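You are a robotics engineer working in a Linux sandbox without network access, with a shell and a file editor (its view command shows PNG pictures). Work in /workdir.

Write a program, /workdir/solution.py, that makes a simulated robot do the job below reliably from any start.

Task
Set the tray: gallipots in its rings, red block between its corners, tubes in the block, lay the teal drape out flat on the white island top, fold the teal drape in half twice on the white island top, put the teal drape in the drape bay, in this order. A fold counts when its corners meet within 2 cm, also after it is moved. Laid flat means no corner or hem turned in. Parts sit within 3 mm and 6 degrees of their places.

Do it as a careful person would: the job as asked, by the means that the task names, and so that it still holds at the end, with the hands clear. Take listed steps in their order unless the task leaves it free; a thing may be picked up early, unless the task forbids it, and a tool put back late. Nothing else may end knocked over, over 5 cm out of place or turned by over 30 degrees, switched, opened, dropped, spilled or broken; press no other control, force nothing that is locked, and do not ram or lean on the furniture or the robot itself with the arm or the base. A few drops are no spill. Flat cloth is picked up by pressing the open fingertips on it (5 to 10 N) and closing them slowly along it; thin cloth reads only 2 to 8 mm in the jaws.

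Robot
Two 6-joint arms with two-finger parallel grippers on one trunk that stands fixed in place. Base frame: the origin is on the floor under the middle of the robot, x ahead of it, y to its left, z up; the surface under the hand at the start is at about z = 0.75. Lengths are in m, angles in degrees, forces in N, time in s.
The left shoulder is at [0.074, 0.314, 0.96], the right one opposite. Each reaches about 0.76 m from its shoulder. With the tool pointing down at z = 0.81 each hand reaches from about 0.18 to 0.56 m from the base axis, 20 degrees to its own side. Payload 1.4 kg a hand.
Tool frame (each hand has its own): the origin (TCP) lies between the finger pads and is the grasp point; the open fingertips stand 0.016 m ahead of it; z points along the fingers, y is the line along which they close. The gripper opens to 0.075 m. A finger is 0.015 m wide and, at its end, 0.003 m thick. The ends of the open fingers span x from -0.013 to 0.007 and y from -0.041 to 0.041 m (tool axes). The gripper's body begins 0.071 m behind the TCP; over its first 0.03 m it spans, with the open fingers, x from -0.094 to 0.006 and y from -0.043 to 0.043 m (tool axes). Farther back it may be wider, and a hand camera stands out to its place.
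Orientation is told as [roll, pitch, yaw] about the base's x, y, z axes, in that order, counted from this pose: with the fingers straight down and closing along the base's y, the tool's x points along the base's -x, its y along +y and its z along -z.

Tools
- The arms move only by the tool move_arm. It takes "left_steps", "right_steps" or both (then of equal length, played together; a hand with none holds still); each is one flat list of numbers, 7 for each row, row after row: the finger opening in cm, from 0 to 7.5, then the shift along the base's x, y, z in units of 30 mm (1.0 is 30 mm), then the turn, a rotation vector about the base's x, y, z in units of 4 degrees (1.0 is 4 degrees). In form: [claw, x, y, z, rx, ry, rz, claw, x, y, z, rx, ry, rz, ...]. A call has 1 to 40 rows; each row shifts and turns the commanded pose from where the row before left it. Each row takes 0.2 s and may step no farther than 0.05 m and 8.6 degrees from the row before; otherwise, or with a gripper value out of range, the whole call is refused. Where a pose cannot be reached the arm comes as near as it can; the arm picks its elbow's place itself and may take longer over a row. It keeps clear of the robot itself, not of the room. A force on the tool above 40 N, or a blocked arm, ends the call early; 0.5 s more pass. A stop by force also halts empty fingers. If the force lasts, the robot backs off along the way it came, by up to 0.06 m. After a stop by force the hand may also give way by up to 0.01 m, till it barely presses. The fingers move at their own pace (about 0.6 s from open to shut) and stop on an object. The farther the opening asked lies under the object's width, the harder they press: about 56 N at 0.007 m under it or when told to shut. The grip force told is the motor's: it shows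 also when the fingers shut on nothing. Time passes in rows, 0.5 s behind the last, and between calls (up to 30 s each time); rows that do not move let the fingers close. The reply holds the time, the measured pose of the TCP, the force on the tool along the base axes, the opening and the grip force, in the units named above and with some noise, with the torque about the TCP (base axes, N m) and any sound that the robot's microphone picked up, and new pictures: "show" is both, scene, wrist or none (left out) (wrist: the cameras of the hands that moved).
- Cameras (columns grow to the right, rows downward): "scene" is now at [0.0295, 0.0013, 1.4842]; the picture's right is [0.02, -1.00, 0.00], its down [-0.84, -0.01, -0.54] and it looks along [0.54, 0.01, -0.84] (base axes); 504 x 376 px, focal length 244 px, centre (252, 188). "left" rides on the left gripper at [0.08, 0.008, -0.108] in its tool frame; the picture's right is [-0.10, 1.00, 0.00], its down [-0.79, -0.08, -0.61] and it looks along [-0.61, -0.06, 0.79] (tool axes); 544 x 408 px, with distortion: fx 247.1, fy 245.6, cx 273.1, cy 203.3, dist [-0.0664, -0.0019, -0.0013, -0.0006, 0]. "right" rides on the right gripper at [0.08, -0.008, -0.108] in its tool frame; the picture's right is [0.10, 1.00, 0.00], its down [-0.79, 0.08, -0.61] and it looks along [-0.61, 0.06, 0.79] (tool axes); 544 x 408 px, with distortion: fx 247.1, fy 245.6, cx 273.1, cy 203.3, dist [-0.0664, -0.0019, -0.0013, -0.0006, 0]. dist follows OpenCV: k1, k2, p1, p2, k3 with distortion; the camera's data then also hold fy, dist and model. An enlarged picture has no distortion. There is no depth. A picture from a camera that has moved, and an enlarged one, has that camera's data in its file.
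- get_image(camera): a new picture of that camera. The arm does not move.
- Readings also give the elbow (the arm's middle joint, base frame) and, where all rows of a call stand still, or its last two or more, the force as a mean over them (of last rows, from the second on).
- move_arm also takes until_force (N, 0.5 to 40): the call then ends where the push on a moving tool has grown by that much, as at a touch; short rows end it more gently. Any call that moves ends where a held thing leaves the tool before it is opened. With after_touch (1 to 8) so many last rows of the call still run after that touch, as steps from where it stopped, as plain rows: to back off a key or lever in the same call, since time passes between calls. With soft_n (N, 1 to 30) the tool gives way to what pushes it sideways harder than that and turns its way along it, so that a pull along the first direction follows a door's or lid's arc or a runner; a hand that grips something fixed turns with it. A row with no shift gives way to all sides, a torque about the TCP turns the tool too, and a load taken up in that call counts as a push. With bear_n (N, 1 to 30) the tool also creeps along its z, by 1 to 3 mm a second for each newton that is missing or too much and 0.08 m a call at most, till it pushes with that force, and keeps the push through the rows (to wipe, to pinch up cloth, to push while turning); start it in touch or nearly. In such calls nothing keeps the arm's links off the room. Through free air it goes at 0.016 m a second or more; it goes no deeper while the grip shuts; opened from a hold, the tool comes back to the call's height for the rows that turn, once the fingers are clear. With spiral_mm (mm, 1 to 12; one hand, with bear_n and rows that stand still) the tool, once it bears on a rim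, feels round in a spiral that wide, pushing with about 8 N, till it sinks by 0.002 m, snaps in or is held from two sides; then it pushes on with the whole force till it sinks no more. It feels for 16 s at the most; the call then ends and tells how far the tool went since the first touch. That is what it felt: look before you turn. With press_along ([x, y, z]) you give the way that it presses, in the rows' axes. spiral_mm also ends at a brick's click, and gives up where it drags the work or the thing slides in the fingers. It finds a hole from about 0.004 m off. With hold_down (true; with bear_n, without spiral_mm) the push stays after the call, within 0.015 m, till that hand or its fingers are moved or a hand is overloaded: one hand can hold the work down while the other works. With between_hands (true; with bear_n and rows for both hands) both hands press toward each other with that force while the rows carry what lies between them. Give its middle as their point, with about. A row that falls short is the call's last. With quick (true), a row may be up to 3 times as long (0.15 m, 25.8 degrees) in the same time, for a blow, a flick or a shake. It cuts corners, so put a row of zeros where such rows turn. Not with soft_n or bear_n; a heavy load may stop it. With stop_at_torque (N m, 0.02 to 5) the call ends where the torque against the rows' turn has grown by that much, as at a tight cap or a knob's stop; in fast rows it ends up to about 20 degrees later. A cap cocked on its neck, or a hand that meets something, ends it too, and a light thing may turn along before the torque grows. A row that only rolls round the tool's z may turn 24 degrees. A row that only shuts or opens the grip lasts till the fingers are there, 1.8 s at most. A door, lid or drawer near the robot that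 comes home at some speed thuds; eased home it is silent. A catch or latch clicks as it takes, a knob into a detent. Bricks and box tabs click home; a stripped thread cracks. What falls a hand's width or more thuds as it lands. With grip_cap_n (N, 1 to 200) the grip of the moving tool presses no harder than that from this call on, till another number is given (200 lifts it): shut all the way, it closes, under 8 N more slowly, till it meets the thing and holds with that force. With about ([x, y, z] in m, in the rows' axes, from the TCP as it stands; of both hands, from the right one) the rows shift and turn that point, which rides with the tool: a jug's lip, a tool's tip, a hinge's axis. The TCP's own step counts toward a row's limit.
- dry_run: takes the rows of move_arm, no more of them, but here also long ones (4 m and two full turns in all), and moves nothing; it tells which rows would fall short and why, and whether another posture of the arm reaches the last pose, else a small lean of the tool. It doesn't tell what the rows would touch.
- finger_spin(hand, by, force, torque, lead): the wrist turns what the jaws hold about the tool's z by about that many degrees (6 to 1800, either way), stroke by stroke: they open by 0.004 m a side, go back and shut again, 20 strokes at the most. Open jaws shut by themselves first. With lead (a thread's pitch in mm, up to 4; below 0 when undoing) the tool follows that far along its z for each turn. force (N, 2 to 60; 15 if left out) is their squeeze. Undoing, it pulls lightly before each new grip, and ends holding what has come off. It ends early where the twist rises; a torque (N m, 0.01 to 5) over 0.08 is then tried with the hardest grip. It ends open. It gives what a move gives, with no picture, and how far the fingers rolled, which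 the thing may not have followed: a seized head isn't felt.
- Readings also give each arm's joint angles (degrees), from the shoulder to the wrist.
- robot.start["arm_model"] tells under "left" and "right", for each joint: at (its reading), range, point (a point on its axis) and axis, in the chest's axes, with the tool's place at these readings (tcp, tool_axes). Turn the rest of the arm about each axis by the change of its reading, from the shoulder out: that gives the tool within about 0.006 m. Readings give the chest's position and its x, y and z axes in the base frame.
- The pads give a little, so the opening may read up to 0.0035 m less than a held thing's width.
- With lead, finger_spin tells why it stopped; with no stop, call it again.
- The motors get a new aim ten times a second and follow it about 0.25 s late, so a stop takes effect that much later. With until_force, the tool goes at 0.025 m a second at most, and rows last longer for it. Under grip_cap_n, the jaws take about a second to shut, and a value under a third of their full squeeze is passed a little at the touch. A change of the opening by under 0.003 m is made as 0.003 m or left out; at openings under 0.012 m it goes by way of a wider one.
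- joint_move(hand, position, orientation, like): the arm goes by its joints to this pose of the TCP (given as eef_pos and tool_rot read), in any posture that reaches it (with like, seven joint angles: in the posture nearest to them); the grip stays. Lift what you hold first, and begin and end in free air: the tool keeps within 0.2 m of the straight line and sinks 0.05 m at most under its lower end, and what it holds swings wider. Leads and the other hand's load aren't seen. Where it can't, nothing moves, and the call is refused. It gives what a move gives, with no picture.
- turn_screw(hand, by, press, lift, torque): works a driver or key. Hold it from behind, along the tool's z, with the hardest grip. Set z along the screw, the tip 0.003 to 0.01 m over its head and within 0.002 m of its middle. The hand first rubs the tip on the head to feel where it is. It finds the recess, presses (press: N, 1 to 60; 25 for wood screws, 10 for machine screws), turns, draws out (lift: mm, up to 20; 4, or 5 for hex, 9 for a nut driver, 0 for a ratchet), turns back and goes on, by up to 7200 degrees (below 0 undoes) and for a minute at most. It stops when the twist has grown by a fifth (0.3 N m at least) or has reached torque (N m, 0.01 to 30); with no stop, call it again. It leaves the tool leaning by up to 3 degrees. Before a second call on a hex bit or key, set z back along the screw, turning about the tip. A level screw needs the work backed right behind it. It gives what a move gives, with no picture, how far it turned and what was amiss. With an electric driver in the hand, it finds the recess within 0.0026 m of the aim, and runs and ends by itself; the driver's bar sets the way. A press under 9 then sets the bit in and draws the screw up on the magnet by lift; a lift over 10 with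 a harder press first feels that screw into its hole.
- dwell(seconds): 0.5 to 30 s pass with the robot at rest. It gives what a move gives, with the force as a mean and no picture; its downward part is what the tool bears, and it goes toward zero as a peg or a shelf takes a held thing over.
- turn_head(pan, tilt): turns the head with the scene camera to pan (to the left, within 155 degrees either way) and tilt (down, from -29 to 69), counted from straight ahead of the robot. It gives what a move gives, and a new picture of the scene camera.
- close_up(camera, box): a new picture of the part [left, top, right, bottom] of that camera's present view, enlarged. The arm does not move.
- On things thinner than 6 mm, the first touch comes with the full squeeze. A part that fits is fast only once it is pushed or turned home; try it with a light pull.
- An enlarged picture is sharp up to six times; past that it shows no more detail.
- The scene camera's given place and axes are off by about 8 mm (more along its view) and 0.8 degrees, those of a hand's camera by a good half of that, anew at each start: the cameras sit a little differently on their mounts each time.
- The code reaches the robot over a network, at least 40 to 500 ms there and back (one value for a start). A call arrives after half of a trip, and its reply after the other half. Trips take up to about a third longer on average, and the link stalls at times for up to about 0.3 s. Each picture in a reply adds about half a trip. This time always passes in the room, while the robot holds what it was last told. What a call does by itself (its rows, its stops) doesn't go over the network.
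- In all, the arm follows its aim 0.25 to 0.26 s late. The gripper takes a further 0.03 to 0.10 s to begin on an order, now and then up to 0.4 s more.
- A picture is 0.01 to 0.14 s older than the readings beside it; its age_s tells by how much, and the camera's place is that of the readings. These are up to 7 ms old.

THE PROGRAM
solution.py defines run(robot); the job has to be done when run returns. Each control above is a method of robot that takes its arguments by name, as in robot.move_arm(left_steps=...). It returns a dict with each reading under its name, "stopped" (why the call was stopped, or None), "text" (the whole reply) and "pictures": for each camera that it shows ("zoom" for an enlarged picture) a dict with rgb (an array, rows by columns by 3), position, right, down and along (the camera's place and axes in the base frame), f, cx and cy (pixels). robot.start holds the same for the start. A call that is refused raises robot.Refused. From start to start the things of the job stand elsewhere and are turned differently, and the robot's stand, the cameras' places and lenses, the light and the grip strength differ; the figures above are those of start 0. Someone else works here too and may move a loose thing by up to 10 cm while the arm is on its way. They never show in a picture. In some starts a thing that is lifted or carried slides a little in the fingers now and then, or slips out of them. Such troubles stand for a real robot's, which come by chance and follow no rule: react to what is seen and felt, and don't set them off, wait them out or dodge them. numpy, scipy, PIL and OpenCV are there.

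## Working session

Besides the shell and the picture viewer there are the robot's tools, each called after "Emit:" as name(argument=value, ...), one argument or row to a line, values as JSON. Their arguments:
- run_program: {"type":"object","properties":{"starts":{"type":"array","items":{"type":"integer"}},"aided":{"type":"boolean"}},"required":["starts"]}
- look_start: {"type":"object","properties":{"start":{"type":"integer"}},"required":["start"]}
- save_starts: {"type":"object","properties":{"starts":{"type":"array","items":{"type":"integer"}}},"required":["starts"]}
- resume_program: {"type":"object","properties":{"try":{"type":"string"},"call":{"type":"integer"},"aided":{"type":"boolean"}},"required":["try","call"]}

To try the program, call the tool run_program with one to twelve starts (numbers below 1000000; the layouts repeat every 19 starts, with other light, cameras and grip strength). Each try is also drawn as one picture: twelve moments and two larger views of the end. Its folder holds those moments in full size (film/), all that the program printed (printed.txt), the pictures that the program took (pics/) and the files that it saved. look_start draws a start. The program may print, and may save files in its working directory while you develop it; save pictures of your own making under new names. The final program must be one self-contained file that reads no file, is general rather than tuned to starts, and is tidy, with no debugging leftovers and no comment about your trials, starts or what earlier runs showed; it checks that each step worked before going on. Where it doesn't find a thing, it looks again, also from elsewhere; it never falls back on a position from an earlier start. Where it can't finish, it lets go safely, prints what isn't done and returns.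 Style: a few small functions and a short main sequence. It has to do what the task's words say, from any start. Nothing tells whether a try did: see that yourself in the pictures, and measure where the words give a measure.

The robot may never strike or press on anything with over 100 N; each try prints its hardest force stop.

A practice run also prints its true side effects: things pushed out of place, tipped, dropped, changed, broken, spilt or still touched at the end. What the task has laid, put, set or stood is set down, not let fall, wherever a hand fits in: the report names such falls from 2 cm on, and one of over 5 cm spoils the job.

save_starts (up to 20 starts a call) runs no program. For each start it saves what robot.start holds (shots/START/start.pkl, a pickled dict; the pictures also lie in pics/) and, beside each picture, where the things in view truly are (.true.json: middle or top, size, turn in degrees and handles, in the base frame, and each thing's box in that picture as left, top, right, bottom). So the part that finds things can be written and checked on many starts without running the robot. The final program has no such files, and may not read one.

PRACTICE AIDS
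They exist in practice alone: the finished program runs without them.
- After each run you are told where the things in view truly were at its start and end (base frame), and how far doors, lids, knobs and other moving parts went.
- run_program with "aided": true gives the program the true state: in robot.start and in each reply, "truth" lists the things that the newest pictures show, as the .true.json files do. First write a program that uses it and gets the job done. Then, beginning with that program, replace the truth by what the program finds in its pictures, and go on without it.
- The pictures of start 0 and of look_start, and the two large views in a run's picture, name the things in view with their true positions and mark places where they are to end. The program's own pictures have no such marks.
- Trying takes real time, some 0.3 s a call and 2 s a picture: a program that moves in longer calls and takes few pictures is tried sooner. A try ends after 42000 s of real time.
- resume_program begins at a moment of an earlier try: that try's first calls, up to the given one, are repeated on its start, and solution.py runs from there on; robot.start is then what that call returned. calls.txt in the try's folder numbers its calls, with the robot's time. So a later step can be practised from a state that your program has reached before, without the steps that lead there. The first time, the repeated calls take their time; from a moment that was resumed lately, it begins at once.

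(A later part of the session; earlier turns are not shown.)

```bash
cd /workdir && cat dev/p5_drape.py
```

```text
# ---------------------------------------------------------------- holding the drape by a hem

FINGER_END = 0.016
EMPTY = 0.0008                 # shut jaws that read less hold no cloth
TWO_LAYERS = (0.00205, 0.0036)  # what they read on two flat layers
BITE, BESIDE = 0.0365, 0.008   # a hem is taken with one finger so far inside it and one so far beside it
LEANS, ROLLS = np.arange(-36, 73, 6), np.arange(-42, 91, 6)
LOW_TILTS = [(lean, roll) for lean in range(0, 49, 6) for roll in (54, 48, 42)]


class Hold:
    """A hand's place on a hem, so far along it from a corner; `inward` points across the hem into the cloth."""

    def __init__(self, arm, corner, along, reach, inward, yaw=-90, lean=0):
        self.arm, self.corner, self.along, self.reach, self.inward = arm, corner, along, reach, inward
        self.yaw, self.lean, self.roll = yaw, lean, 0

    @property
    def tip(self):
        return placed(self.arm.pose, [0, 0, FINGER_END])

    def pose(self, tip, lean, roll):
        """The tool's pose, leaning along the hem and rolled inwards about it, with the fingertips there."""
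        upright = hand_pose(tip, heading(self.inward) + self.yaw, lean)
        axes = turn(np.cross(self.inward, UP) * np.radians(roll)) @ upright[:3, :3]
        return frame(tip - axes @ [0, 0, FINGER_END], axes)

    def place(self, corner):
        """Where the fingertips belong when the corner lies there."""
        return level(corner + (self.along + self.inward) * self.reach, TOP)

    def sight(self, view, doubt):
        """Finds the corner, and the hand's place on the hem, in a picture; tells whether both show."""
        points = teal_outline(view)
        corner = sight_corner(points, self.corner, self.along, self.inward, doubt) if self.reach else self.corner
        hem = None if corner is None else sight_hem(points, corner + self.along * self.reach, self.inward)
        if hem is not None:
            self.corner, self.hem = corner, level(hem, TOP)
        return hem is not None

    def ease(self, tips, roll, other, rolls=ROLLS, force=0):
        """The lean and roll nearest to the wanted ones that reach these places at ease beside the other arm."""
        best = (np.inf, None)
        for cost, *tilt in sorted((1.5 * abs(a - self.lean) + abs(b - roll), a, b) for a in LEANS for b in rolls):
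            if cost >= best[0]:
                break
            for tip in tips:
                cost += self.arm.strain(self.pose(tip, *tilt), other, force) / len(tips) if cost < best[0] else 0
            best = min(best, (cost, tilt), key=lambda option: option[0])
        if best[1] is None:
            raise Failed(f"the drape is out of the {self.arm.side} arm's reach")
        return best[1]


def look_at_hem(rig, hold, tilt):
    """Brings the hand over its place on the hem, and returns a picture that shows the corner."""
    arm = hold.arm
    for back, doubt in ((0.07, 0.04), (0.15, 0.12), (0.07, 0.04), (0.11, 0.04), (0.15, 0.04)):
        tip = level(hold.corner + hold.along * hold.reach + hold.inward * 0.01, TOP)
        away = unit(UP * 0.4 - hold.pose(tip, *hold.ease([tip], tilt, NO_BALLS))[:3, 2])
        over = tip + away * back
        rig.travel({arm: hold.pose(over, *hold.ease([tip + UP * 0.01, over], tilt, rig.hull_beside(arm)))})
        view = rig.look(arm)
        if hold.sight(view, doubt) and doubt < 0.05:
            return view
    raise Slipped("the drape's hem was not where it had been seen")


def scoop(rig, hold):
    """Presses one fingertip on the cloth, and sweeps the hem up against it with the other."""
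    arm, force = hold.arm, 10
    for bite in BITE + np.array([0, 0.003, 0.006, 0.009]):
        arm.opening = opening = bite + BESIDE
        widths = np.r_[np.arange(opening, 0.0115, -0.005), 0]
        tilts = np.degrees(0.0006 / np.maximum(widths, 0.02))
        view, aim = look_at_hem(rig, hold, tilts[0]), bite + 0.0015
        for excess in np.arange(0.002, 0.009, 0.001):
            tip = hold.hem + hold.inward * (aim - opening / 2)
            lean, _ = hold.ease([tip, tip + hold.inward * opening / 2], tilts[0], rig.hull_beside(arm), tilts[:1], force)
            lower = rig.press(arm, hold.pose(tip, lean, tilts[0]), force)
            view.refresh()
            hold.sight(view, 0.04)
            off = (hold.tip - hold.hem) @ hold.inward + opening / 2 - bite
            log('NOTE press', arm.side, round(lower, 4), 'lean', lean, 'off', round(off, 4), 'J3', round(np.degrees(arm.angles[2])))
            if abs(lower) < 0.004 and -0.0015 < off < excess:
                break
            aim -= np.clip(off / 2, -0.002, 0.002) * (abs(lower) < 0.004)
        inner = level(hold.tip + hold.inward * opening / 2, TOP)
        poses = [hold.pose(inner - hold.inward * max(width, 0.003) / 2, lean, tilt) for width, tilt in zip(widths, tilts)]
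        if rig.play({arm: arm.aims(poses[1:], -force * UP)}, {arm: widths[1:]}):
            rig.grip([arm], 0)
        poses = [shifted(pose, UP * 0.012) for pose in poses]
        rig.move({arm: poses[-1:]}, speed=0.05, learn=False)
        hold.taken = (inner - hold.hem) @ hold.inward
        log('NOTE scoop', arm.side, arm.width, 'taken', round(hold.taken, 4), 'reach', round((inner - hold.corner) @ hold.along, 4))
        if arm.width > EMPTY:
            hold.reach, hold.start, hold.lean = (inner - hold.corner) @ hold.along, inner, lean
            return
        rig.play({arm: arm.aims(poses[::-1], np.zeros(3))}, {arm: widths[::-1]})
        rig.move({arm: [shifted(poses[0], UP * 0.04)]})
    raise Failed("the drape's hem could not be picked up")


def gather(rig, hold, slant):
    """Sets a fingertip on the table on either side of a corner, and shuts them on all its layers."""
    arm, force = hold.arm, 9
    for hold.reach in hold.reach + np.array([0, 0.003, 0.006]):
        arm.opening, hold.lean = min(OPEN, 3 * hold.reach + 0.028), 6
        view, hold.lean = look_at_hem(rig, hold, 0), slant
        for _ in range(4):
            lean, _ = hold.ease([hold.place(hold.corner)], 0, rig.hull_beside(arm), [0], force)
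            lower = rig.press(arm, hold.pose(hold.place(hold.corner), lean, 0), force)
            view.refresh()
            hold.sight(view, 0.04)
            if max(abs(lower), apart(hold.tip, hold.place(hold.corner))) < 0.004:
                break
        pose, hold.start = hold.pose(level(hold.tip, TOP), lean, 0), level(hold.tip, TOP)
        widths = np.r_[np.arange(arm.opening - 0.008, 0.0115, -0.008), 0]
        if rig.play({arm: arm.aims([pose] * len(widths), -force * UP)}, {arm: widths}):
            rig.grip([arm], 0)
        log('NOTE key gather', arm.side[0], arm.width, 'lean', lean, ((hold.tip - hold.corner) @ np.c_[hold.inward, hold.along] * 1000).round())
        taken = (hold.tip - hold.corner) @ (hold.inward + hold.along) / 2
        rig.move({arm: [shifted(pose, UP * 0.012)]}, speed=0.05, learn=False)
        if arm.width > EMPTY:
            hold.reach, hold.taken, hold.lean = taken, taken, lean
            return
        rig.grip([arm], OPEN)
        rig.move({arm: [shifted(pose, UP * 0.05)]})
    raise Failed("the drape's corner could not be picked up")


def lower_finger(hold, tilt, along, inward, up, opening=OPEN):
    """The pose of the rolled hand that has its lower fingertip so far along, inwards and up from the corner."""
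    across = hold.inward * np.cos(np.radians(tilt[1])) + UP * np.sin(np.radians(tilt[1]))
    tip = level(hold.corner, TOP + up) + hold.along * along + hold.inward * inward
    return hold.pose(tip + across * (opening / 2 + 0.003), *tilt)


def easiest_tilt(rig, hold, steps):
    """The least strain with which the lower finger takes these steps, and the lean and roll for it."""
    other = rig.hull_beside(hold.arm) - [0, 0, 0, 0.008]
    return min((max(hold.arm.strain(lower_finger(hold, tilt, *step), other) for step in steps)
                + 0.1 * abs(tilt[0] - 24) - tilt[1], tilt) for tilt in LOW_TILTS)


def face_corner(rig, hold, last_step):
    """Sets the lower finger on the top in front of the corner, and finds the corner from there."""
    arm, points, beside = hold.arm, survey_drape(rig), (0.01, -0.028)
    arm.opening, hold.corner = OPEN, points[(points @ (hold.along + hold.inward)).argmin()]
    _, tilt = easiest_tilt(rig, hold, [(*beside, 0), last_step])
    log('PEEK', _N[0]); log('NOTE trace', arm.side[0], tilt, mm(hold.corner[:2]))
    rig.travel({arm: lower_finger(hold, tilt, *beside, 0.05)})
    rig.feel_top(arm, lower_finger(hold, tilt, *beside, 0), 4)
    seen = sight_corner(teal_outline(rig.look(arm)), hold.corner, hold.along, hold.inward, 0.05)
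    hold.corner = hold.corner if seen is None else seen


def slip_under(rig, hold, holder, depth, space):
    """Slides the lower finger aslant under the hem beside the hand that holds it up; tells whether cloth covers it now."""
    arm, (far, aside) = hold.arm, (holder.tip - hold.corner) @ np.c_[hold.along, hold.inward]
    ways = []
    for along in far - space - np.array([0, 0.006, 0.015, 0.025, 0.035]):
        hem = (aside - holder.taken) * along / far
        steps = np.array([(0, -0.042, 0.022), (0, -0.016, 0.018), (0, -0.011, 0.002), (-0.055, depth - 0.012, 0)]) + (along, hem, 0)
        strain, tilt = easiest_tilt(rig, hold, steps)
        ways.append((strain - 2000 * along, tilt, steps, level(hold.corner + hold.along * along + hold.inward * hem, TOP + 0.008)))
    _, tilt, steps, guess = min(ways, key=lambda way: way[0])
    hold.lean, hold.roll = tilt
    log('NOTE trace in', mm([far, aside, far - steps[0][0]]), tilt)
    if rig.move({arm: [shifted(arm.pose, UP * 0.015), lower_finger(hold, tilt, *steps[0])]}, 0.08):
        return False
    hem = sight_hem(teal_outline(rig.look(arm), guess[2]), guess, hold.inward, 0.04)
    log('PEEKB', _N[0]); log('NOTE key hem', None if hem is None else mm((hem - guess) @ hold.inward))
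    poses = [shifted(lower_finger(hold, tilt, *step), 0 if hem is None else hem - guess) for step in steps]
    if rig.move({arm: poses[1:3]}, 0.06):
        return False
    log(TRUTH and log('PEEKS', rig.look(holder.arm).n) or None); log(TRUTH and log('PEEKD', rig.look(arm).n) or None)
    if rig.move({arm: poses[2:]}, 0.05, -0.6 * UP):
        return False
    view = rig.look(arm)
    log('PEEKE', _N[0])
    finger = [[(0, np.copysign(y, -arm.pose[2, 1]), 0.008) for y in np.linspace(0.035, 0.045, 11)]]
    return view.sample(teal_mask(view).astype(np.float32), placed(arm.pose, finger)).min() > 0.5


def raised(hold, height):
    """Where a hand holds its corner up so that the hem runs taut to the other corner."""
    return hold.start + (hold.inward + hold.along / 3) * height ** 2 / 0.2 + UP * height


def run_to_corner(rig, hold, steps):
    """Runs the lower finger along under the hem, and shuts the jaws on the corner; tells whether they hold two layers."""
    arm, (_, tilt) = hold.arm, easiest_tilt(rig, hold, [steps[0], steps[-1]])
    halfway = lower_finger(hold, np.mean([tilt, (hold.lean, hold.roll)], 0), 0.06, steps[0][1] + 0.006, 0.001)
    poses, (hold.lean, hold.roll) = [lower_finger(hold, tilt, *step) for step in steps], tilt
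    if rig.move({arm: [halfway, poses[0]]}, speed=0.05, push=-1.5 * UP):
        return False
    log(TRUTH and log('PEEKC', rig.look(arm).n) or None)
    if rig.play({arm: arm.aims(poses, np.zeros(3))}, {arm: [step[3] for step in steps]}):
        rig.grip([arm], 0)
    log('NOTE key traced', arm.side[0], arm.width); peek(rig, arm); pairs(rig, 't')
    return TWO_LAYERS[0] < arm.width < TWO_LAYERS[1]


def take_corner(rig, hold, holder, lift, space):
    """Takes a corner by its faces, while the other hand holds the hem up so high and so far from where the finger enters."""
    for height, depth in ((lift, 0.028), (lift + 0.004, 0.032)):
        steps = [(0.02, depth, 0.007 * (1 - width / OPEN), width) for width in (*np.arange(OPEN, 0.012, -0.01), 0)]
        carry(rig, {holder: [raised(holder, height)]}, speed=0.08)
        face_corner(rig, hold, steps[-1])
        if slip_under(rig, hold, holder, depth, space) and run_to_corner(rig, hold, steps):
            hold.reach, hold.taken, hold.start = 0.023, 0.014, level(hold.tip, TOP)
            return
        log('NOTE key missed')
        hold.arm.opening = max(hold.arm.opening, 0.02)
        carry(rig, {hold: hold.tip + np.array([[0, 0.005], [0.045, 0.01], [0.045, 0.07]]) @ [-hold.inward, UP]}, speed=0.06)
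        rest(rig, [hold.arm])
    raise Slipped("the drape's corner could not be taken between the fingers")


def carry(rig, ways, tilts=None, speed=0.12, push=(0, 0, 0)):
    """Takes the fingertips of each hold through its points, all in step; tilts holds yaw, lean and roll for each."""
    last, paths = {hold: hold.tip for hold in ways}, {hold.arm: [] for hold in ways}
    hulls = {arm: arm.hull(arm.angles + arm.offsets) for arm in rig.arms}
    for index, ends in enumerate(zip(*ways.values())):
        count = int(max(np.linalg.norm(end - last[hold]) for hold, end in zip(ways, ends)) / (0.6 * speed)) + 1
        for hold, tilt in zip(ways, np.broadcast_to(tilts[index], (2, 3)) if tilts else []):
            hold.yaw, hold.lean, hold.roll = tilt
        for tips in np.linspace(list(last.values()), ends, count + 1)[1:]:
            for hold, tip in zip(ways, tips):
                arm, other = hold.arm, hulls[rig.other(hold.arm)]
                pose = hold.pose(tip, *hold.ease([tip], hold.roll, other))
                paths[arm].append(pose)
                hulls[arm] = arm.hull(arm.solve(pose)[0] + arm.offsets)
        last = dict(zip(ways, ends))
    if rig.move(paths, speed=speed, push=push) or any(hold.arm.opening == 0 and hold.arm.width < EMPTY for hold in ways):
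        raise Slipped("the drape slipped out of the fingers")


def settle_tips(rig, ends):
    for _ in range(2):
        off = {hold: [end] for hold, end in ends.items() if np.linalg.norm(end - hold.tip) > 0.0015}
        if off:
            carry(rig, off)


def let_go(rig, ends, opening=0.06, stroke=()):
    """Opens the fingers at these places just over the top, so that the hem unrolls, and withdraws by way of a stroke."""
    settle_tips(rig, ends)
    log(note_release(rig, ends))
    arms = [hold.arm for hold in ends]
    rig.grip(arms, opening, round(opening / 0.02))
    way = np.array([*stroke, (0.03, 0.09)] if stroke else [(0, 0.06), (0, 0.11)])
    carry(rig, {hold: level(hold.tip, TOP) + way @ [hold.inward, UP] for hold in ends}, speed=0.06 if stroke else 0.12)
    rest(rig, arms)


def rest(rig, arms):
    for arm in arms[::-1]:
        rig.travel({arm: rest_pose(arm)})


# ---------------------------------------------------------------- sliding the drape under the fingertips

def touch_cloth(rig, arm, point, force, opening=0.012, yaw=None, lean=0, roll=0):
    """Presses the fingertips on the cloth, rolled away from the shoulder by so much, and returns the hand's place."""
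    tip, bearing = level(point, CLOTH), arm.bearing(point)
< truncated lines 271-301 >
...across)]
        close = [(arm, end, along) for arm, end, along in ends if end[0] < 0.258]
        for arm, end, along in close:
            slide_cloth(rig, arm, end + np.cross(across, UP) * 0.05 + along * 0.05, toward(0) * (0.28 - end[0]))
            rest(rig, [arm])
        if not close:
            return left, right
    raise Failed("the drape's hem lies too near the robot")


def spread(rig, tray):
    """Lifts the drape by its near hem till it hangs free, swings it out and lays it down towards the robot."""
    left, right = within_reach(rig)
    across = unit(left - right)
    inward = np.cross(across, UP)
    holds = [Hold(rig.left, left, -across, 0.015, inward), Hold(rig.right, right, across, 0.015, inward)]
    for hold in holds:
        scoop(rig, hold)
    high = DRAPE[0] - holds[0].taken + V('clear', 0.045)
    carry(rig, {hold: [hold.start + inward * 0.1 + UP * 0.17, hold.start + inward * 0.12 + UP * high] for hold in holds},
          [(-90, 0, 20), (-90, 0, 60)])
    rim = placed(tray, TRAY_RIM).min(0)
    corner = level([max(0.262, rim[0] - 0.017), rim[1] - 0.037], TOP)
    span, run = DRAPE[1] + 0.006 - holds[0].reach - holds[1].reach, 0.625 - corner[0]
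    for hold in holds:
        hold.inward, hold.lean = toward(0), 0
    ends = {hold: corner + [hold.taken, -holds[0].reach - aside, 0] for hold, aside in zip(holds, (0, span))}
    carry(rig, {hold: [end + [run - 0.135, 0, high]] for hold, end in ends.items()}, [(-90, 0, 75)])
    rig.call("dwell", seconds=1.5)
    log(hang(rig))
    path = np.array([[run, 0, high], [run, 0, high - V('drop', 0.026)], [run, 0, high - 0.07], [run - 0.025, 0, run - 0.025],
                     [0.2, 0, 0.225], [0.04, 0, 0.07]])
    carry(rig, {hold: end + path for hold, end in ends.items()}, [(-90, 0, roll) for roll in (75, 75, 75, 70, 45, 36)], speed=0.23)
    ends = {hold: end + [0.006, 0, 0.028] for hold, end in ends.items()}
    carry(rig, {hold: [end] for hold, end in ends.items()}, speed=0.08)
    let_go(rig, ends)


def draw_out(rig, other, end, beside, length):
    """Draws the corner at the end of a side outwards if a ridge keeps that side short of its length."""
    way, short = unit(end - other), length - np.linalg.norm(end - other)
    if short > 0.012:
        log('NOTE key draw', mm(short))
        slide_cloth(rig, rig.right, end - way * 0.06 + unit(beside - end) * 0.045, way * min(short - 0.004, 0.05))
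        rest(rig, [rig.right])


def lay_flat(rig, tray):
    for _ in range(4):
        spread(rig, tray)
        points = survey_drape(rig)
        log('PEEK', _N[0]); corners(); log('NOTE key blunt', np.array(blunt_corners(points)).astype(int))
        if has_size(points, DRAPE, 0.015) and not any(blunt_corners(points)):
            return
    raise Failed("the drape would not lie flat")


def far_corner(view, hold, guess, doubts):
    """The corner that lies across the cloth from this hold, as near to the guess as it shows; or None."""
    points = teal_outline(view)
    sightings = [sight_corner(points, guess, hold.along, -hold.inward, doubt) for doubt in doubts]
    return next((corner for corner in sightings if corner is not None), None)


def near_holds(rig, reach, yaw=-90):
    left, right, far_right, far_left = four_corners(survey_drape(rig))
    way = unit(far_left + far_right - left - right)
    across = np.cross(way, UP)
    return [Hold(*place, reach, way, yaw) for place in zip(rig.arms, (left, right), (across, -across))]


class Fold:
    """Two held corners on their way to the free ones; the fingers let go so far aside and short of these as leads tell."""

    def __init__(self, rig, holds, length, leads):
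        self.rig, self.holds, self.leads, self.way = rig, holds, leads, holds[0].inward
        self.length, self.taken = length, np.mean([hold.taken for hold in holds])
        self.half = length / 2 - 0.018 - self.taken
        self.free, self.views = {}, {}

    def draw_up(self, far, tilts):
        """Lifts the held corners till the free ones are drawn to this distance from the robot."""
        near = np.mean([hold.corner[0] for hold in self.holds])
        ahead, high = 0.25 - near - self.taken, self.length + 0.325 - self.taken - far
        rise = np.array([[0, 0.06], [ahead, self.half], [ahead, high], [ahead + 0.03, self.half]]) @ [self.way, UP]
        carry(self.rig, {hold: hold.start + hold.along * 0.003 + rise for hold in self.holds}, tilts)
        self.free = {hold: hold.corner + self.way * (far - near) for hold in self.holds}

    def sight(self, hold, view, doubts=(0.06, 0.1)):
        """Looks for the corner on which this hold is to land; one that has not been seen yet is taken to move with it."""
        corner = far_corner(view, hold, self.free[hold], doubts)
        log(note_free(hold, corner, self.free))
        if corner is not None:
            self.views[hold], shift = view, corner - self.free[hold]
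            for other in set(self.holds) - set(self.views) | {hold}:
                self.free[other] = self.free[other] + shift

    def ends(self, height):
        return {hold: level(self.free[hold], TOP + height) + hold.along * (hold.reach + aside) - self.way * (hold.taken + short)
                for hold, (aside, short) in zip(self.holds, self.leads)}

    def close_in(self, stages, tilts=None):
        """Takes the hands through places so far short of their ends and so high."""
        carry(self.rig, {hold: end + np.array(stages) @ [-self.way, UP] for hold, end in self.ends(0).items()}, tilts, 0.09)

    def lay_over(self, *stages):
        for stage in (None, *stages):
            if stage:
                self.close_in([self.half * np.array(stage)])
            for hold in self.holds[::-1]:
                self.sight(hold, self.rig.look(hold.arm))

    def feel(self):
        """Touches the lower half with each hand, and sights the corners again from the height that this tells."""
        for hold in self.holds:
            pose = hold.arm.pose
            self.rig.feel_top(hold.arm, shifted(pose, UP * (TOP + 0.006 - hold.tip[2])), 4)
            self.rig.move({hold.arm: [pose]}, speed=0.05, learn=False)
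            if hold in self.views:
                self.views[hold].refresh()
                self.sight(hold, self.views[hold])
            self.sight(hold, self.rig.look(hold.arm), [0.016])
            log('PEEKF', _N[0])

    def home_in(self, height):
        """Takes both hands on by what the right one sees of the loose corners, and returns where they end."""
        right = self.holds[1]
        self.close_in([(0.004, height)])
        for _ in range(3):
            self.sight(right, self.rig.look(right.arm), [0.016])
            shift = self.ends(height)[right] - right.tip
            ends = {hold: level(hold.tip + shift, TOP + height) for hold in self.holds}
            log('NOTE key home', mm(shift))
            if np.linalg.norm(shift[:2]) < 0.003:
                break
            settle_tips(self.rig, ends)
        return ends


def check_size(rig, sides, play, fault):
    if not has_size(survey_drape(rig), sides, play):
        raise Failed(fault)


def flip_hem(rig, spot, way, clear):
    """Pins the cloth with one fingertip, and opens the other one along it to push a turned hem over."""
    arm, force, widths = rig.left if spot[1] > -0.08 else rig.right, 7, np.linspace(0.015, OPEN, 13)
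    hold, tilts = Hold(arm, spot, np.cross(way, UP), 0, way), np.degrees(clear / widths)
    lean, _ = hold.ease([spot, spot + way * 0.06], tilts[-1], rig.hull_beside(arm), tilts[-1:], force)
    poses = [hold.pose(level(spot, CLOTH) + way * width / 2, lean, tilt) for width, tilt in zip(widths, tilts)]
    arm.opening = widths[0]
    rig.travel({arm: shifted(poses[0], UP * 0.04)})
    rig.feel_top(arm, poses[0], force)
    rig.play({arm: arm.aims(poses[1:], -force * UP)}, {arm: widths[1:]})
    log(TRUTH and log('PEEKL', rig.look(arm).n) or None)
    carry(rig, {hold: level(hold.tip, CLOTH) + np.array([[0, 0.007], [0.02, 0.009], [0.02, 0.05]]) @ [way, UP]}, speed=0.05)
    rest(rig, [arm])


def unroll_hem(rig):
    """Turns the hem of the folded drape's upper half out, wherever it has stayed turned back."""
    for share, clear in ((30, 0.0015), (85, 0.0008), (50, 0.0003), (15, 0), (70, -0.0005), (30, -0.001), (None, None)):
        view, points = picture_drape(rig)
        corners = four_corners(points)
        lip, way = turned_hem(view, corners), unit([-1, -1, 1, 1] @ corners)
        if not len(lip):
            return
        log('NOTE key lip', len(lip)); log('PEEK', _N[0]); pairs(None, 'key')
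        if share:
            asides, backs = ((lip - corners[3]) @ np.c_[np.cross(way, UP), -way]).T
            aside = np.percentile(asides, share, method="nearest")
            back = np.percentile(backs[np.abs(asides - aside) < 0.02], 85) + 0.028
            flip_hem(rig, corners[3] + np.cross(way, UP) * np.clip(aside, 0.025, DRAPE[1] - 0.025) - way * back, way, clear)
    raise Failed("the drape's hem stays turned back")


def fold_once(rig, tray):
    holds = near_holds(rig, 0.015)
    for hold in holds[::-1]:
        scoop(rig, hold)
    fold = Fold(rig, holds, DRAPE[0], V('leads1', [(0.001, 0.013), (0.006, 0.0)]))
    fold.draw_up(max(0.46, tray[0, 3] + 0.145), [(-90, 0, 0)] * 4)
    fold.lay_over((0.5, 0.7), (0.27, 0.5))
    fold.close_in([(0.02, 0.047), (0, 0.027)], [[(-90, 30, roll), (-90, 0, roll)] for roll in (-18, -30)])
    let_go(rig, fold.ends(0.027))
    unroll_hem(rig)
    check_size(rig, DRAPE / [2, 1], 0.025, "the corners of the first fold do not meet")


def left_bound(tray):
    """How far to the left the folded drape may swing, well clear of the tray and within both hands' reach."""
    return placed(tray, TRAY_RIM)[:, 1].min() / 3 - 0.035


def turn_strip(rig, tray):
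    """Turns the folded drape to the right by a quarter, sliding it under the fingertips of both hands."""
    corners = four_corners(survey_drape(rig))
    turned = heading(max([[1, -1, -1, 1], [-1, -1, 1, 1]] @ corners, key=np.linalg.norm)) - 90
    knots = np.add(V('knots', [[0.42, -0.235, -30], [0.445, -0.215, -60], [0.455, -0.165, -94]]), [0, left_bound(tray), 0])
    knots = np.vstack([[*corners.mean(0)[:2], turned], knots[[*(knots[:2, 2] < turned), True]]])
    path = np.vstack([knots[0], *(np.linspace(a, b, 4)[1:] for a, b in zip(knots, knots[1:]))])
    lefts, rights = np.swapaxes([placed(upright(level(place, CLOTH), place[2]), V('spots', [[-0.075, 0.075, 0], [0.01, -0.128, 0]]))
                                 for place in path], 0, 1)
    left = touch_cloth(rig, rig.left, lefts[0], 4, 0.004, V('left_yaw', -18), roll=V('left_roll', 24))
    right = touch_cloth(rig, rig.right, rights[0], 4, 0.004, V('turn_yaw', 75), lean=12)
    tilts = [[(left.yaw + angle * V('follow', 1.25), 0, V('left_roll', 24)), (right.yaw + angle, 12, 0)] for angle in path[1:, 2] - path[0, 2]]
    carry(rig, {left: lefts[1:], right: rights[1:]}, tilts, V('turn_speed', 0.08), -4 * UP)
    lift_fingers(rig, [left, right])
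    rest(rig, rig.arms)


def make_room(rig, tray):
    """Slides the turned strip away, so that both hands fit in at its near end."""
    corners = four_corners(survey_drape(rig))
    shift = [min(0.43, tray[0, 3] + 0.11) - corners[:2, 0].min(), left_bound(tray) - 0.085 - corners[0, 1], 0]
    slide_cloth(rig, rig.right, corners.mean(0) - [0, 0.016, 0], shift)
    rest(rig, [rig.right])
    draw_out(rig, *four_corners(survey_drape(rig))[:3], STRIP[1])
    check_size(rig, STRIP, 0.04, "the first fold came apart as the drape was turned")


def take_end(rig):
    """Takes both corners at the near end of the strip by their faces: each hand holds the end up for the other."""
    holds = left, right = near_holds(rig, 0.012, -45)
    corners, right.yaw = [hold.corner for hold in holds], 90
    gather(rig, left, V('slant', 30))
    carry(rig, {left: [raised(left, height) for height in (0.02, 0.035, 0.046)]}, [(-55, 42, 0), (-72, 48, 0), (-90, 60, -12)], 0.1)
    take_corner(rig, right, left, V('lift', 0.045), V('space', 0.026))
    carry(rig, {left: [raised(left, 0.035), raised(left, 0.012) - left.inward * 0.012],
                right: [raised(right, 0.025), raised(right, 0.04)]},
          [[(-70, 36, 0), (90, 36, 30)], [(-45, 30, 0), (90, 54, 0)]], 0.08)
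    let_go(rig, {left: left.tip}, 0.05)
    log(pairs(rig, 'g'))
    left.yaw = -90
    take_corner(rig, left, right, 0.044, 0.042)
    for hold, corner in zip(holds, corners):
        hold.corner, hold.start = corner, hold.place(corner)
    return holds


def fold_again(rig, tray):
    make_room(rig, tray)
    tilts = [[(-90, 24, roll), (90, 24, roll)] for roll in (24, 0, 0, 0, -24, -36)]
    fold = Fold(rig, take_end(rig), DRAPE[1], V('leads2', [(0.01, 0.026), (0.0, 0.015)]))
    fold.draw_up(0.46, tilts[:4])
    log(None); BOX[0] = fold.free[fold.holds[1]] + [[0.07, 0.25, 0], [-0.19, -0.08, 0]]
    fold.lay_over((0.54, 0.7), (0.33, 0.5))
    fold.close_in([(0.022, 0.035), (0.012, 0.018)], tilts[4:])
    fold.feel()
    let_go(rig, fold.home_in(0.018), 0.04, [(0.02, 0.022), (0.035, 0.037)])
    log('PEEKZ', rig.zoom(BOX.pop()).n); BOX.append(None)
    check_size(rig, DRAPE[::-1] / 2, 0.032, "the corners of the second fold do not meet")


def press_crease(rig):
    """Presses the open fingertips on the crease, all along it."""
    points = survey_drape(rig)
    left, right = four_corners(points)[:2]
    along, last = unit(right - left), apart(left, right) - OPEN - 0.016
    for start in (0, 0.025, 0.05, last):
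        spot = left + along * (start + OPEN / 2 + 0.008)
        edge = sight_hem(points, spot, np.cross(UP, along))
        spot = (spot if edge is None else edge) + np.cross(UP, along) * 0.008
        lift_fingers(rig, [touch_cloth(rig, rig.right, spot, 8, opening=OPEN, yaw=heading(along) + 90)])
    rest(rig, [rig.right])


def stow(rig, tray):
    """Slides the packet beside the bay, and draws it over the rim by the corner where its creases meet."""
    press_crease(rig)
    corners = four_corners(survey_drape(rig))
    log(pairs(None, 'key p', FOUR))
    slide_cloth(rig, rig.right, corners.mean(0), level(placed(tray, BAY + [-0.01, -0.2, 0]), CLOTH) - corners[0])
    rest(rig, [rig.right])
    hold = near_holds(rig, V('stow_reach', 0.014), -45)[0]
    log(pairs(None, 'key s', FOUR))
    gather(rig, hold, 42)
    log(pairs(rig, 'key h', FOUR))
    path = placed(tray, BAY + [[0.035, -0.19, 0.04], [0.07, -0.125, 0.05], [0.045, -0.02, 0.04], [0.005, 0.062, 0.03],
                               [-0.072, 0.095, 0.014]])
    carry(rig, {hold: path}, [(yaw, 24, 0) for yaw in (-58, -78, -74, -65, -54)], 0.08)
    log(pairs(rig, 'key c', FOUR))
    let_go(rig, {hold: path[-1]})
    points = placed(np.linalg.inv(tray), survey_drape(rig)) - BAY
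    log('NOTE key bay', mm(points.min(0)[:2]), mm(points.max(0)[:2])); pairs(None, 'key b', FOUR)
    if np.abs(points[:, :2]).max() > BAY_HALF + 0.02:
        raise Failed("the drape does not lie within its bay")
```

```bash
cd /workdir && cat dev/p6_main.py dev/p4_drape_sight.py && cat f.sh b.sh r.sh && cat dev/d0.py dev/e44.py dev/e45.py dev/e47.py
```

```text
# ---------------------------------------------------------------- the job

def set_down(rig):
    holding = [arm for arm in rig.arms if arm.opening == 0 and arm.width > EMPTY]
    if holding:
        rig.move({arm: [shifted(arm.pose, UP * min(0, TOP + 0.028 - arm.point[2]))] for arm in holding}, 0.06, until_force=15)
        rig.grip(holding, min(OPEN, holding[0].width + 0.04), 2)


def clear_hands(rig):
    """Sets down whatever the hands hold, and takes them clear."""
    for step in (lambda: set_down(rig), lambda: withdraw(rig, rig.right), lambda: withdraw(rig, rig.left)):
        try:
            step()
        except (Failed, rig.robot.Refused):
            for arm in rig.arms:
                arm.aim = arm.angles


JOB = [("set the tray", set_tray), ("lay the drape out flat", lay_flat), ("fold the drape in half", fold_once),
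       ("turn it for the second fold", turn_strip), ("fold it in half again", fold_again), ("put the drape in its bay", stow)]


def attempt(rig, tray, step):
    """Takes a step, and begins it anew with clear hands if something gets away."""
    for _ in range(2):
        try:
            return step(rig, tray)
        except Slipped:
            log('NOTE key RETRY', sys.exc_info()[1])
            clear_hands(rig)
    return step(rig, tray)


def run(robot):
    rig, to_do = Rig(robot), list(JOB)
    try:
        tray = get_bearings(rig)
        while to_do:
            attempt(rig, tray, to_do[0][1])
            log(stage(rig, tray, to_do[0][1].__name__))
            del to_do[0]
    except (Failed, robot.Refused) as trouble:
        log(failed())
        clear_hands(rig)
        print(f"Stopped because {trouble}. Not done: {', '.join(name for name, _ in to_do)}.")


# ---------------------------------------------------------------- seeing the drape

CLOTH = TOP + 0.002                # height of the drape's hems
DRAPE = np.array([0.412, 0.353])    # its length and width
STRIP = np.array([0.362, 0.199])    # the same once it is folded and turned


def teal_mask(view):
    """The drape's pixels, with those that its sheen makes pale."""
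    red, green, blue = colours(view)
    hue, strength = (blue < 1.12 * green) & (blue > red), (green - red - 4) / (green + red + 1)
    _, labels = cv2.connectedComponents((hue & (strength > 0.075)).astype(np.uint8))
    sure = np.bincount(labels[hue & (strength > 0.22)], minlength=labels.max() + 1)
    return (sure > np.maximum(20, 0.02 * np.bincount(labels.ravel())))[labels] & (labels > 0)


def teal_outline(view, z=CLOTH):
    """Points along the drape's outline, where it shows against something light."""
    mask = teal_mask(view)
    if mask.sum() < 100:
        return np.zeros((0, 3))
    pixels = outline(view, mask, view.rgb[..., 0])
    lightest = cv2.dilate(colours(view)[0], np.ones((17, 17)))[tuple(np.round(pixels).astype(int).T[::-1])]
    return view.on_level(pixels[lightest > 1.3 * np.median(view.rgb[..., 0][mask]) + 15], z)


def flat_points(points):
    return np.asarray(points, np.float32)[:, :2].copy()


def picture_drape(rig):
    """An enlarged picture of the drape from the head, and the drape's outline in it."""
    for view in head_views(rig):
        patches = [view.on_level(pixels_of(blob), CLOTH) for blob in blobs(teal_mask(view), 300)]
        patch = next((patch for patch in patches if np.linalg.norm(patch.mean(0)[:2]) < 0.85), None)
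        if patch is not None and view.shows(view.project(patch)).all():
            hull = cv2.convexHull(flat_points(patch))
            close = rig.zoom(np.vstack([patch + [0.03, 0.03, 0], patch - [0.03, 0.03, 0]]))
            points = teal_outline(close)
            points = points[[cv2.pointPolygonTest(hull, point, True) > -0.015 for point in flat_points(points)]]
            if len(points) > 100:
                return close, points
    raise Failed("the drape was not found")


def survey_drape(rig):
    return picture_drape(rig)[1]


def near_hem(points):
    """The left and right ends of the widest side that faces the robot and is about straight."""
    hull = cv2.approxPolyDP(cv2.convexHull(flat_points(points)), 0.005, True)[:, 0]
    hull = np.c_[hull, np.full(len(hull), CLOTH)]
    sides = [(a, b) for a in hull for b in hull
             if a[1] > b[1] and ((a - hull) @ np.cross(unit(a - b), UP)).max() < 0.022]
    return max(sides, key=lambda side: side[0][1] - side[1][1])


def four_corners(points):
    """The corners of an outline: near left, near right, far right and far left."""
    yaw = wrapped(cv2.minAreaRect(flat_points(points))[2], 90)
    return np.array([points[(points @ toward(yaw + angle)).argmax()] for angle in (135, 225, 315, 45)])


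def side_lengths(corners):
    return np.linalg.norm(corners - np.roll(corners, -1, axis=0), axis=1)


def sight_corner(points, guess, along, inward, doubt):
    """The corner of an outline, near the guess, from which its sides run these two ways; or None."""
    near = points[np.linalg.norm((points - guess)[:, :2], axis=1) < doubt + 0.015]
    if not len(near):
        return None
    tip = corner = near[(near @ (along + inward)).argmin()]
    for way, across in ((along, inward), (inward, along)):
        run, aside = (points - tip) @ way, (points - tip) @ across
        aside = aside[(np.abs(run - 0.02) < 0.011) & (np.abs(aside + 0.4 * run) < run)]
        if len(aside) < 3:
            return None
        corner = corner + across * np.median(aside)
    return corner if apart(corner, guess) < doubt else None


def sight_hem(points, guess, inward, doubt=0.03):
    """The point of an outline that lies straight in or out from the guess; or None."""
    depth, aside = (points - guess) @ inward, (points - guess) @ np.cross(UP, inward)
    depth = depth[(np.abs(aside) < 0.025) & (np.abs(depth) < doubt)]
    return guess + inward * np.median(depth) if len(depth) >= 6 else None


def has_size(points, sides, play):
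    """Whether an outline is a rectangle with these sides, ahead and across, so that nothing is turned in or out."""
    corners = four_corners(points)
    polygon = flat_points(corners)
    astray = np.percentile([abs(cv2.pointPolygonTest(polygon, point, True)) for point in flat_points(points)], 99)
    log('NOTE size', ((side_lengths(corners) - np.tile(sides[::-1], 2)) * 1000).round(), round(astray * 1000))
    return max(*np.abs(side_lengths(corners) - np.tile(sides[::-1], 2)), astray) < play


def blunt_corners(points):
    """Tells for each corner whether its tip is turned in."""
    corners = four_corners(points)
    return [np.ptp(points[(points - corner) @ way < 0.006] @ np.cross(UP, way)) > 0.0185
            for corner, way in zip(corners, unit(corners.mean(0) - corners))]


def turned_hem(view, corners):
    """Points where the upper half of the folded drape has an edge well short of the far side."""
    back = unit([1, 1, -1, -1] @ corners)
    grid = np.linspace(corners[3], corners[2], 300)[12:-12] + np.arange(0.025, 0.095, 0.001)[:, None, None] * back
    shade = cv2.blur(np.log(view.sample(colours(view)[1], grid) + 10), (7, 1))
    edges = np.abs(shade[3:] - shade[:-3]) > 0.1
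    return grid[3:][edges & (edges.any(0).sum() > 20)]
#!/bin/bash
# final build: parts without the development hooks
cd /workdir; python3 - <<'PY'
import re,glob
s=''.join(open(f).read() for f in sorted(glob.glob('dev/p[0-9]_*.py')))
s=re.sub(r'^ *log\(.*\n','',s,flags=re.M)
s=re.sub(r"\bV\('\w+', ((?:[^()]|\([^()]*\))*)\)",r'\1',s)
s=re.sub(r'\n{4,}','\n\n\n',s)
open('solution.py','w').write(s)
PY
python3 -m py_compile solution.py && python3 tmp/undef.py solution.py x; wc solution.py
#!/bin/bash
# development build: parts + debug hooks + experiment
cd /workdir; cat dev/p[0-9]_*.py dev/dbg.py "$@" > solution.py; python3 -m py_compile solution.py && python3 tmp/undef.py solution.py && date
#!/bin/bash
# resume build: r.sh 065_2:fold1,065_0:46 files...
cd /workdir; python3 - "$1" <<'PY'
import sys,base64,pickle,re,glob,numpy as np
L=[]
for item in sys.argv[1].split(','):
    r,d=item.split(':'); r=r.replace('_','_start')
    if d.isdigit():
        v=pickle.load(open(f'runs/{r}/view_{int(d):03d}.pkl','rb')); casts={}
        for f in sorted(glob.glob(f'runs/{r}/view_*.pkl')):
            w=pickle.load(open(f,'rb')); casts[w['side'] or 'scene']=w['cast']
            if len(casts)==3: break
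        o=v['state'][0]['obstacles']; x=o[72,:3]-o[0,:3]; x/=np.linalg.norm(x); T=np.eye(4); T[:3,:3]=np.c_[x,np.cross([0,0,1],x),[0,0,1]]; T[:3,3]=o[0,:3]-T[:3,:3]@[-0.057,0.13,0.010]
        st=dict(arms=v['state'],head=v['head'],casts=casts,n=int(d),tray=T)
    else: st=pickle.load(open(f'runs/{r}/{d}.pkl','rb'))
    st['name']=d; st['run']=r
    m=re.search(rf"^{st['n']} ([0-9.]+)",open(f'runs/{r}/calls.txt').read(),re.M); st['time']=float(m.group(1)) if m else 0
    L.append(base64.b64encode(pickle.dumps(st))); print(r,d,'call',st['n'],st['time'])
open('tmp/state.py','w').write(f'STATE={L!r}\n')
PY
shift; ./b.sh tmp/state.py "$@"
FREE=[None]; BOX=[None]; P={}
def V(name,default): return P.get(name,default)
NAMES={GALLIPOT:'steel gallipot',BLOCK:'red tube block',TUBE:'flushing tube'}
def check(part,tray,pose):
    if not TRUTH: return
    O=level(np.array(TRUTH['transfer tray'][0]['centre'])+[-0.1277,-0.0012,0],FLOOR); c=placed(np.linalg.inv(tray)@pose,UP*part.size[2]/2)
    if part is TUBE: O=np.array(TRUTH['red tube block'][0]['centre'])-UP*0.014-CORNERS
    t=min(TRUTH[NAMES[part]],key=lambda t:np.linalg.norm(t['centre']-O-c))
    log('NOTE    true-est',((t['centre']-O-c)*1000).round(1),'tilt',t['tilt'])
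def failed():
    import traceback; e=sys.exc_info()[1]; log('NOTE FAILED',repr(e),[(fr.name,fr.lineno) for fr in traceback.extract_tb(e.__traceback__)])
def guarded(f):
    def run(robot):
        try: f(robot)
        except Exception: failed()
    return run
def mm(v): return (np.asarray(v)*1000).round().astype(int).tolist()
FOUR=((0,3),(1,3),(2,3)); TWO=((0,3),(1,2))
def pairs(rig,name,ps=TWO):
    if not TRUTH: return
    c=corners(rig); log('NOTE',name,[mm(c[a]-c[b]) for a,b in ps],'max',int(1000*max(np.linalg.norm(c[a]-c[b]) for a,b in (ps if len(ps)==2 else [(i,j) for i in range(4) for j in range(i)]))))
def note_free(hold,corner,free):
    if not TRUTH: return
    c=np.array(TRUTH['teal drape'][0]['own_corners']); true=c[np.linalg.norm(c-free[hold],axis=1).argmin()]
    log('NOTE free',hold.arm.side,None if corner is None else (mm((corner-free[hold])[:2]),mm((corner-true)[:2])))
def note_release(rig,ends):
    if TRUTH: corners(rig)
    f=FREE[0]; FREE[0]=None
    if BOX[0] is not None: log('PEEKM', rig.zoom(BOX[0]).n); log('PEEKR', rig.look(rig.right).n)
    log('NOTE release',[(mm(h.tip-(f[h] if f else 0)),'took',mm([h.taken,h.reach]),'z',h.arm.pose[:3,2].round(2).tolist(),'y',h.arm.pose[:3,1].round(2).tolist()) for h in ends])
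def peek(rig,arm):
    if TRUTH: log('PEEKW',rig.zoom(placed(arm.pose,[[0,0.06,0.05],[0,-0.06,0.05],[0,0,-0.03]]),arm).n)
def hang(rig):
    if TRUTH:
        c=corners(rig); m=c[:2].mean(0); log('NOTE key hang',mm(c[:2,2]-TOP),'C',mm(c[2]-level(c[1],TOP)),'D',mm(c[3]-level(c[0],TOP))); log('PEEKH',_N[0])
def stage(rig,tray,name):
    name='turned' if name=='turn_strip' else name
    ps=dict(lay_flat=((0,1),(3,2)),fold_once=TWO,turned=TWO,fold_again=FOUR,fold_strip=FOUR,stow=FOUR).get(name)
    if ps:
        if name=='stow': survey_drape(rig)
        if name!='lay_flat': log('PEEK',_N[0])
        pairs(None,name,ps)
    dump(rig,name,tray=tray)
def set_tubes(rig,tray):
    for arm in rig.arms: arm.obstacles = np.vstack([rim_balls(tray), *(part.balls(tray @ frame(place)) for part, place in PLACES)]) + [0, 0, 0, 0.003]
def resumed(robot):
    rig,st=restore(robot); return rig,st['tray'],st['name']
def chain(rig,tray,*steps):
    for f in steps: f(rig,tray); stage(rig,tray,f.__name__)
LAYOUTS={0: [0.434, -0.245], 1: [0.413, -0.225], 2: [0.353, -0.274], 3: [0.429, -0.178], 4: [0.443, -0.259], 5: [0.461, -0.187], 6: [0.432, -0.176], 7: [0.428, -0.198], 8: [0.418, -0.247], 9: [0.462, -0.344], 10: [0.485, -0.261], 11: [0.469, -0.171], 12: [0.436, -0.18], 13: [0.36, -0.146], 14: [0.379, -0.332], 15: [0.414, -0.339], 16: [0.407, -0.274], 17: [0.376, -0.252], 18: [0.411, -0.253]}
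def layout(robot):
    c=np.array([t for t in robot.start['truth'] if t['name']=='teal drape'][0]['centre'][:2])
    return min(LAYOUTS,key=lambda k:np.linalg.norm(c-LAYOUTS[k]))
main=run; run=guarded(main)
@guarded
def run(robot):
    log('NOTE key V',len(P)); main(robot)
JOB[0]=('x',set_tubes); P['play']=0.04
@guarded
def run(robot):
    log('NOTE key V',len(P)); main(robot)
P['play']=0.04
@guarded
def run(robot):
    rig,tray,name=resumed(robot); chain(rig,tray,*[fold_once,turn_strip,fold_again,stow][['lay_flat','fold_once','turned','fold_again'].index(name):3])
```

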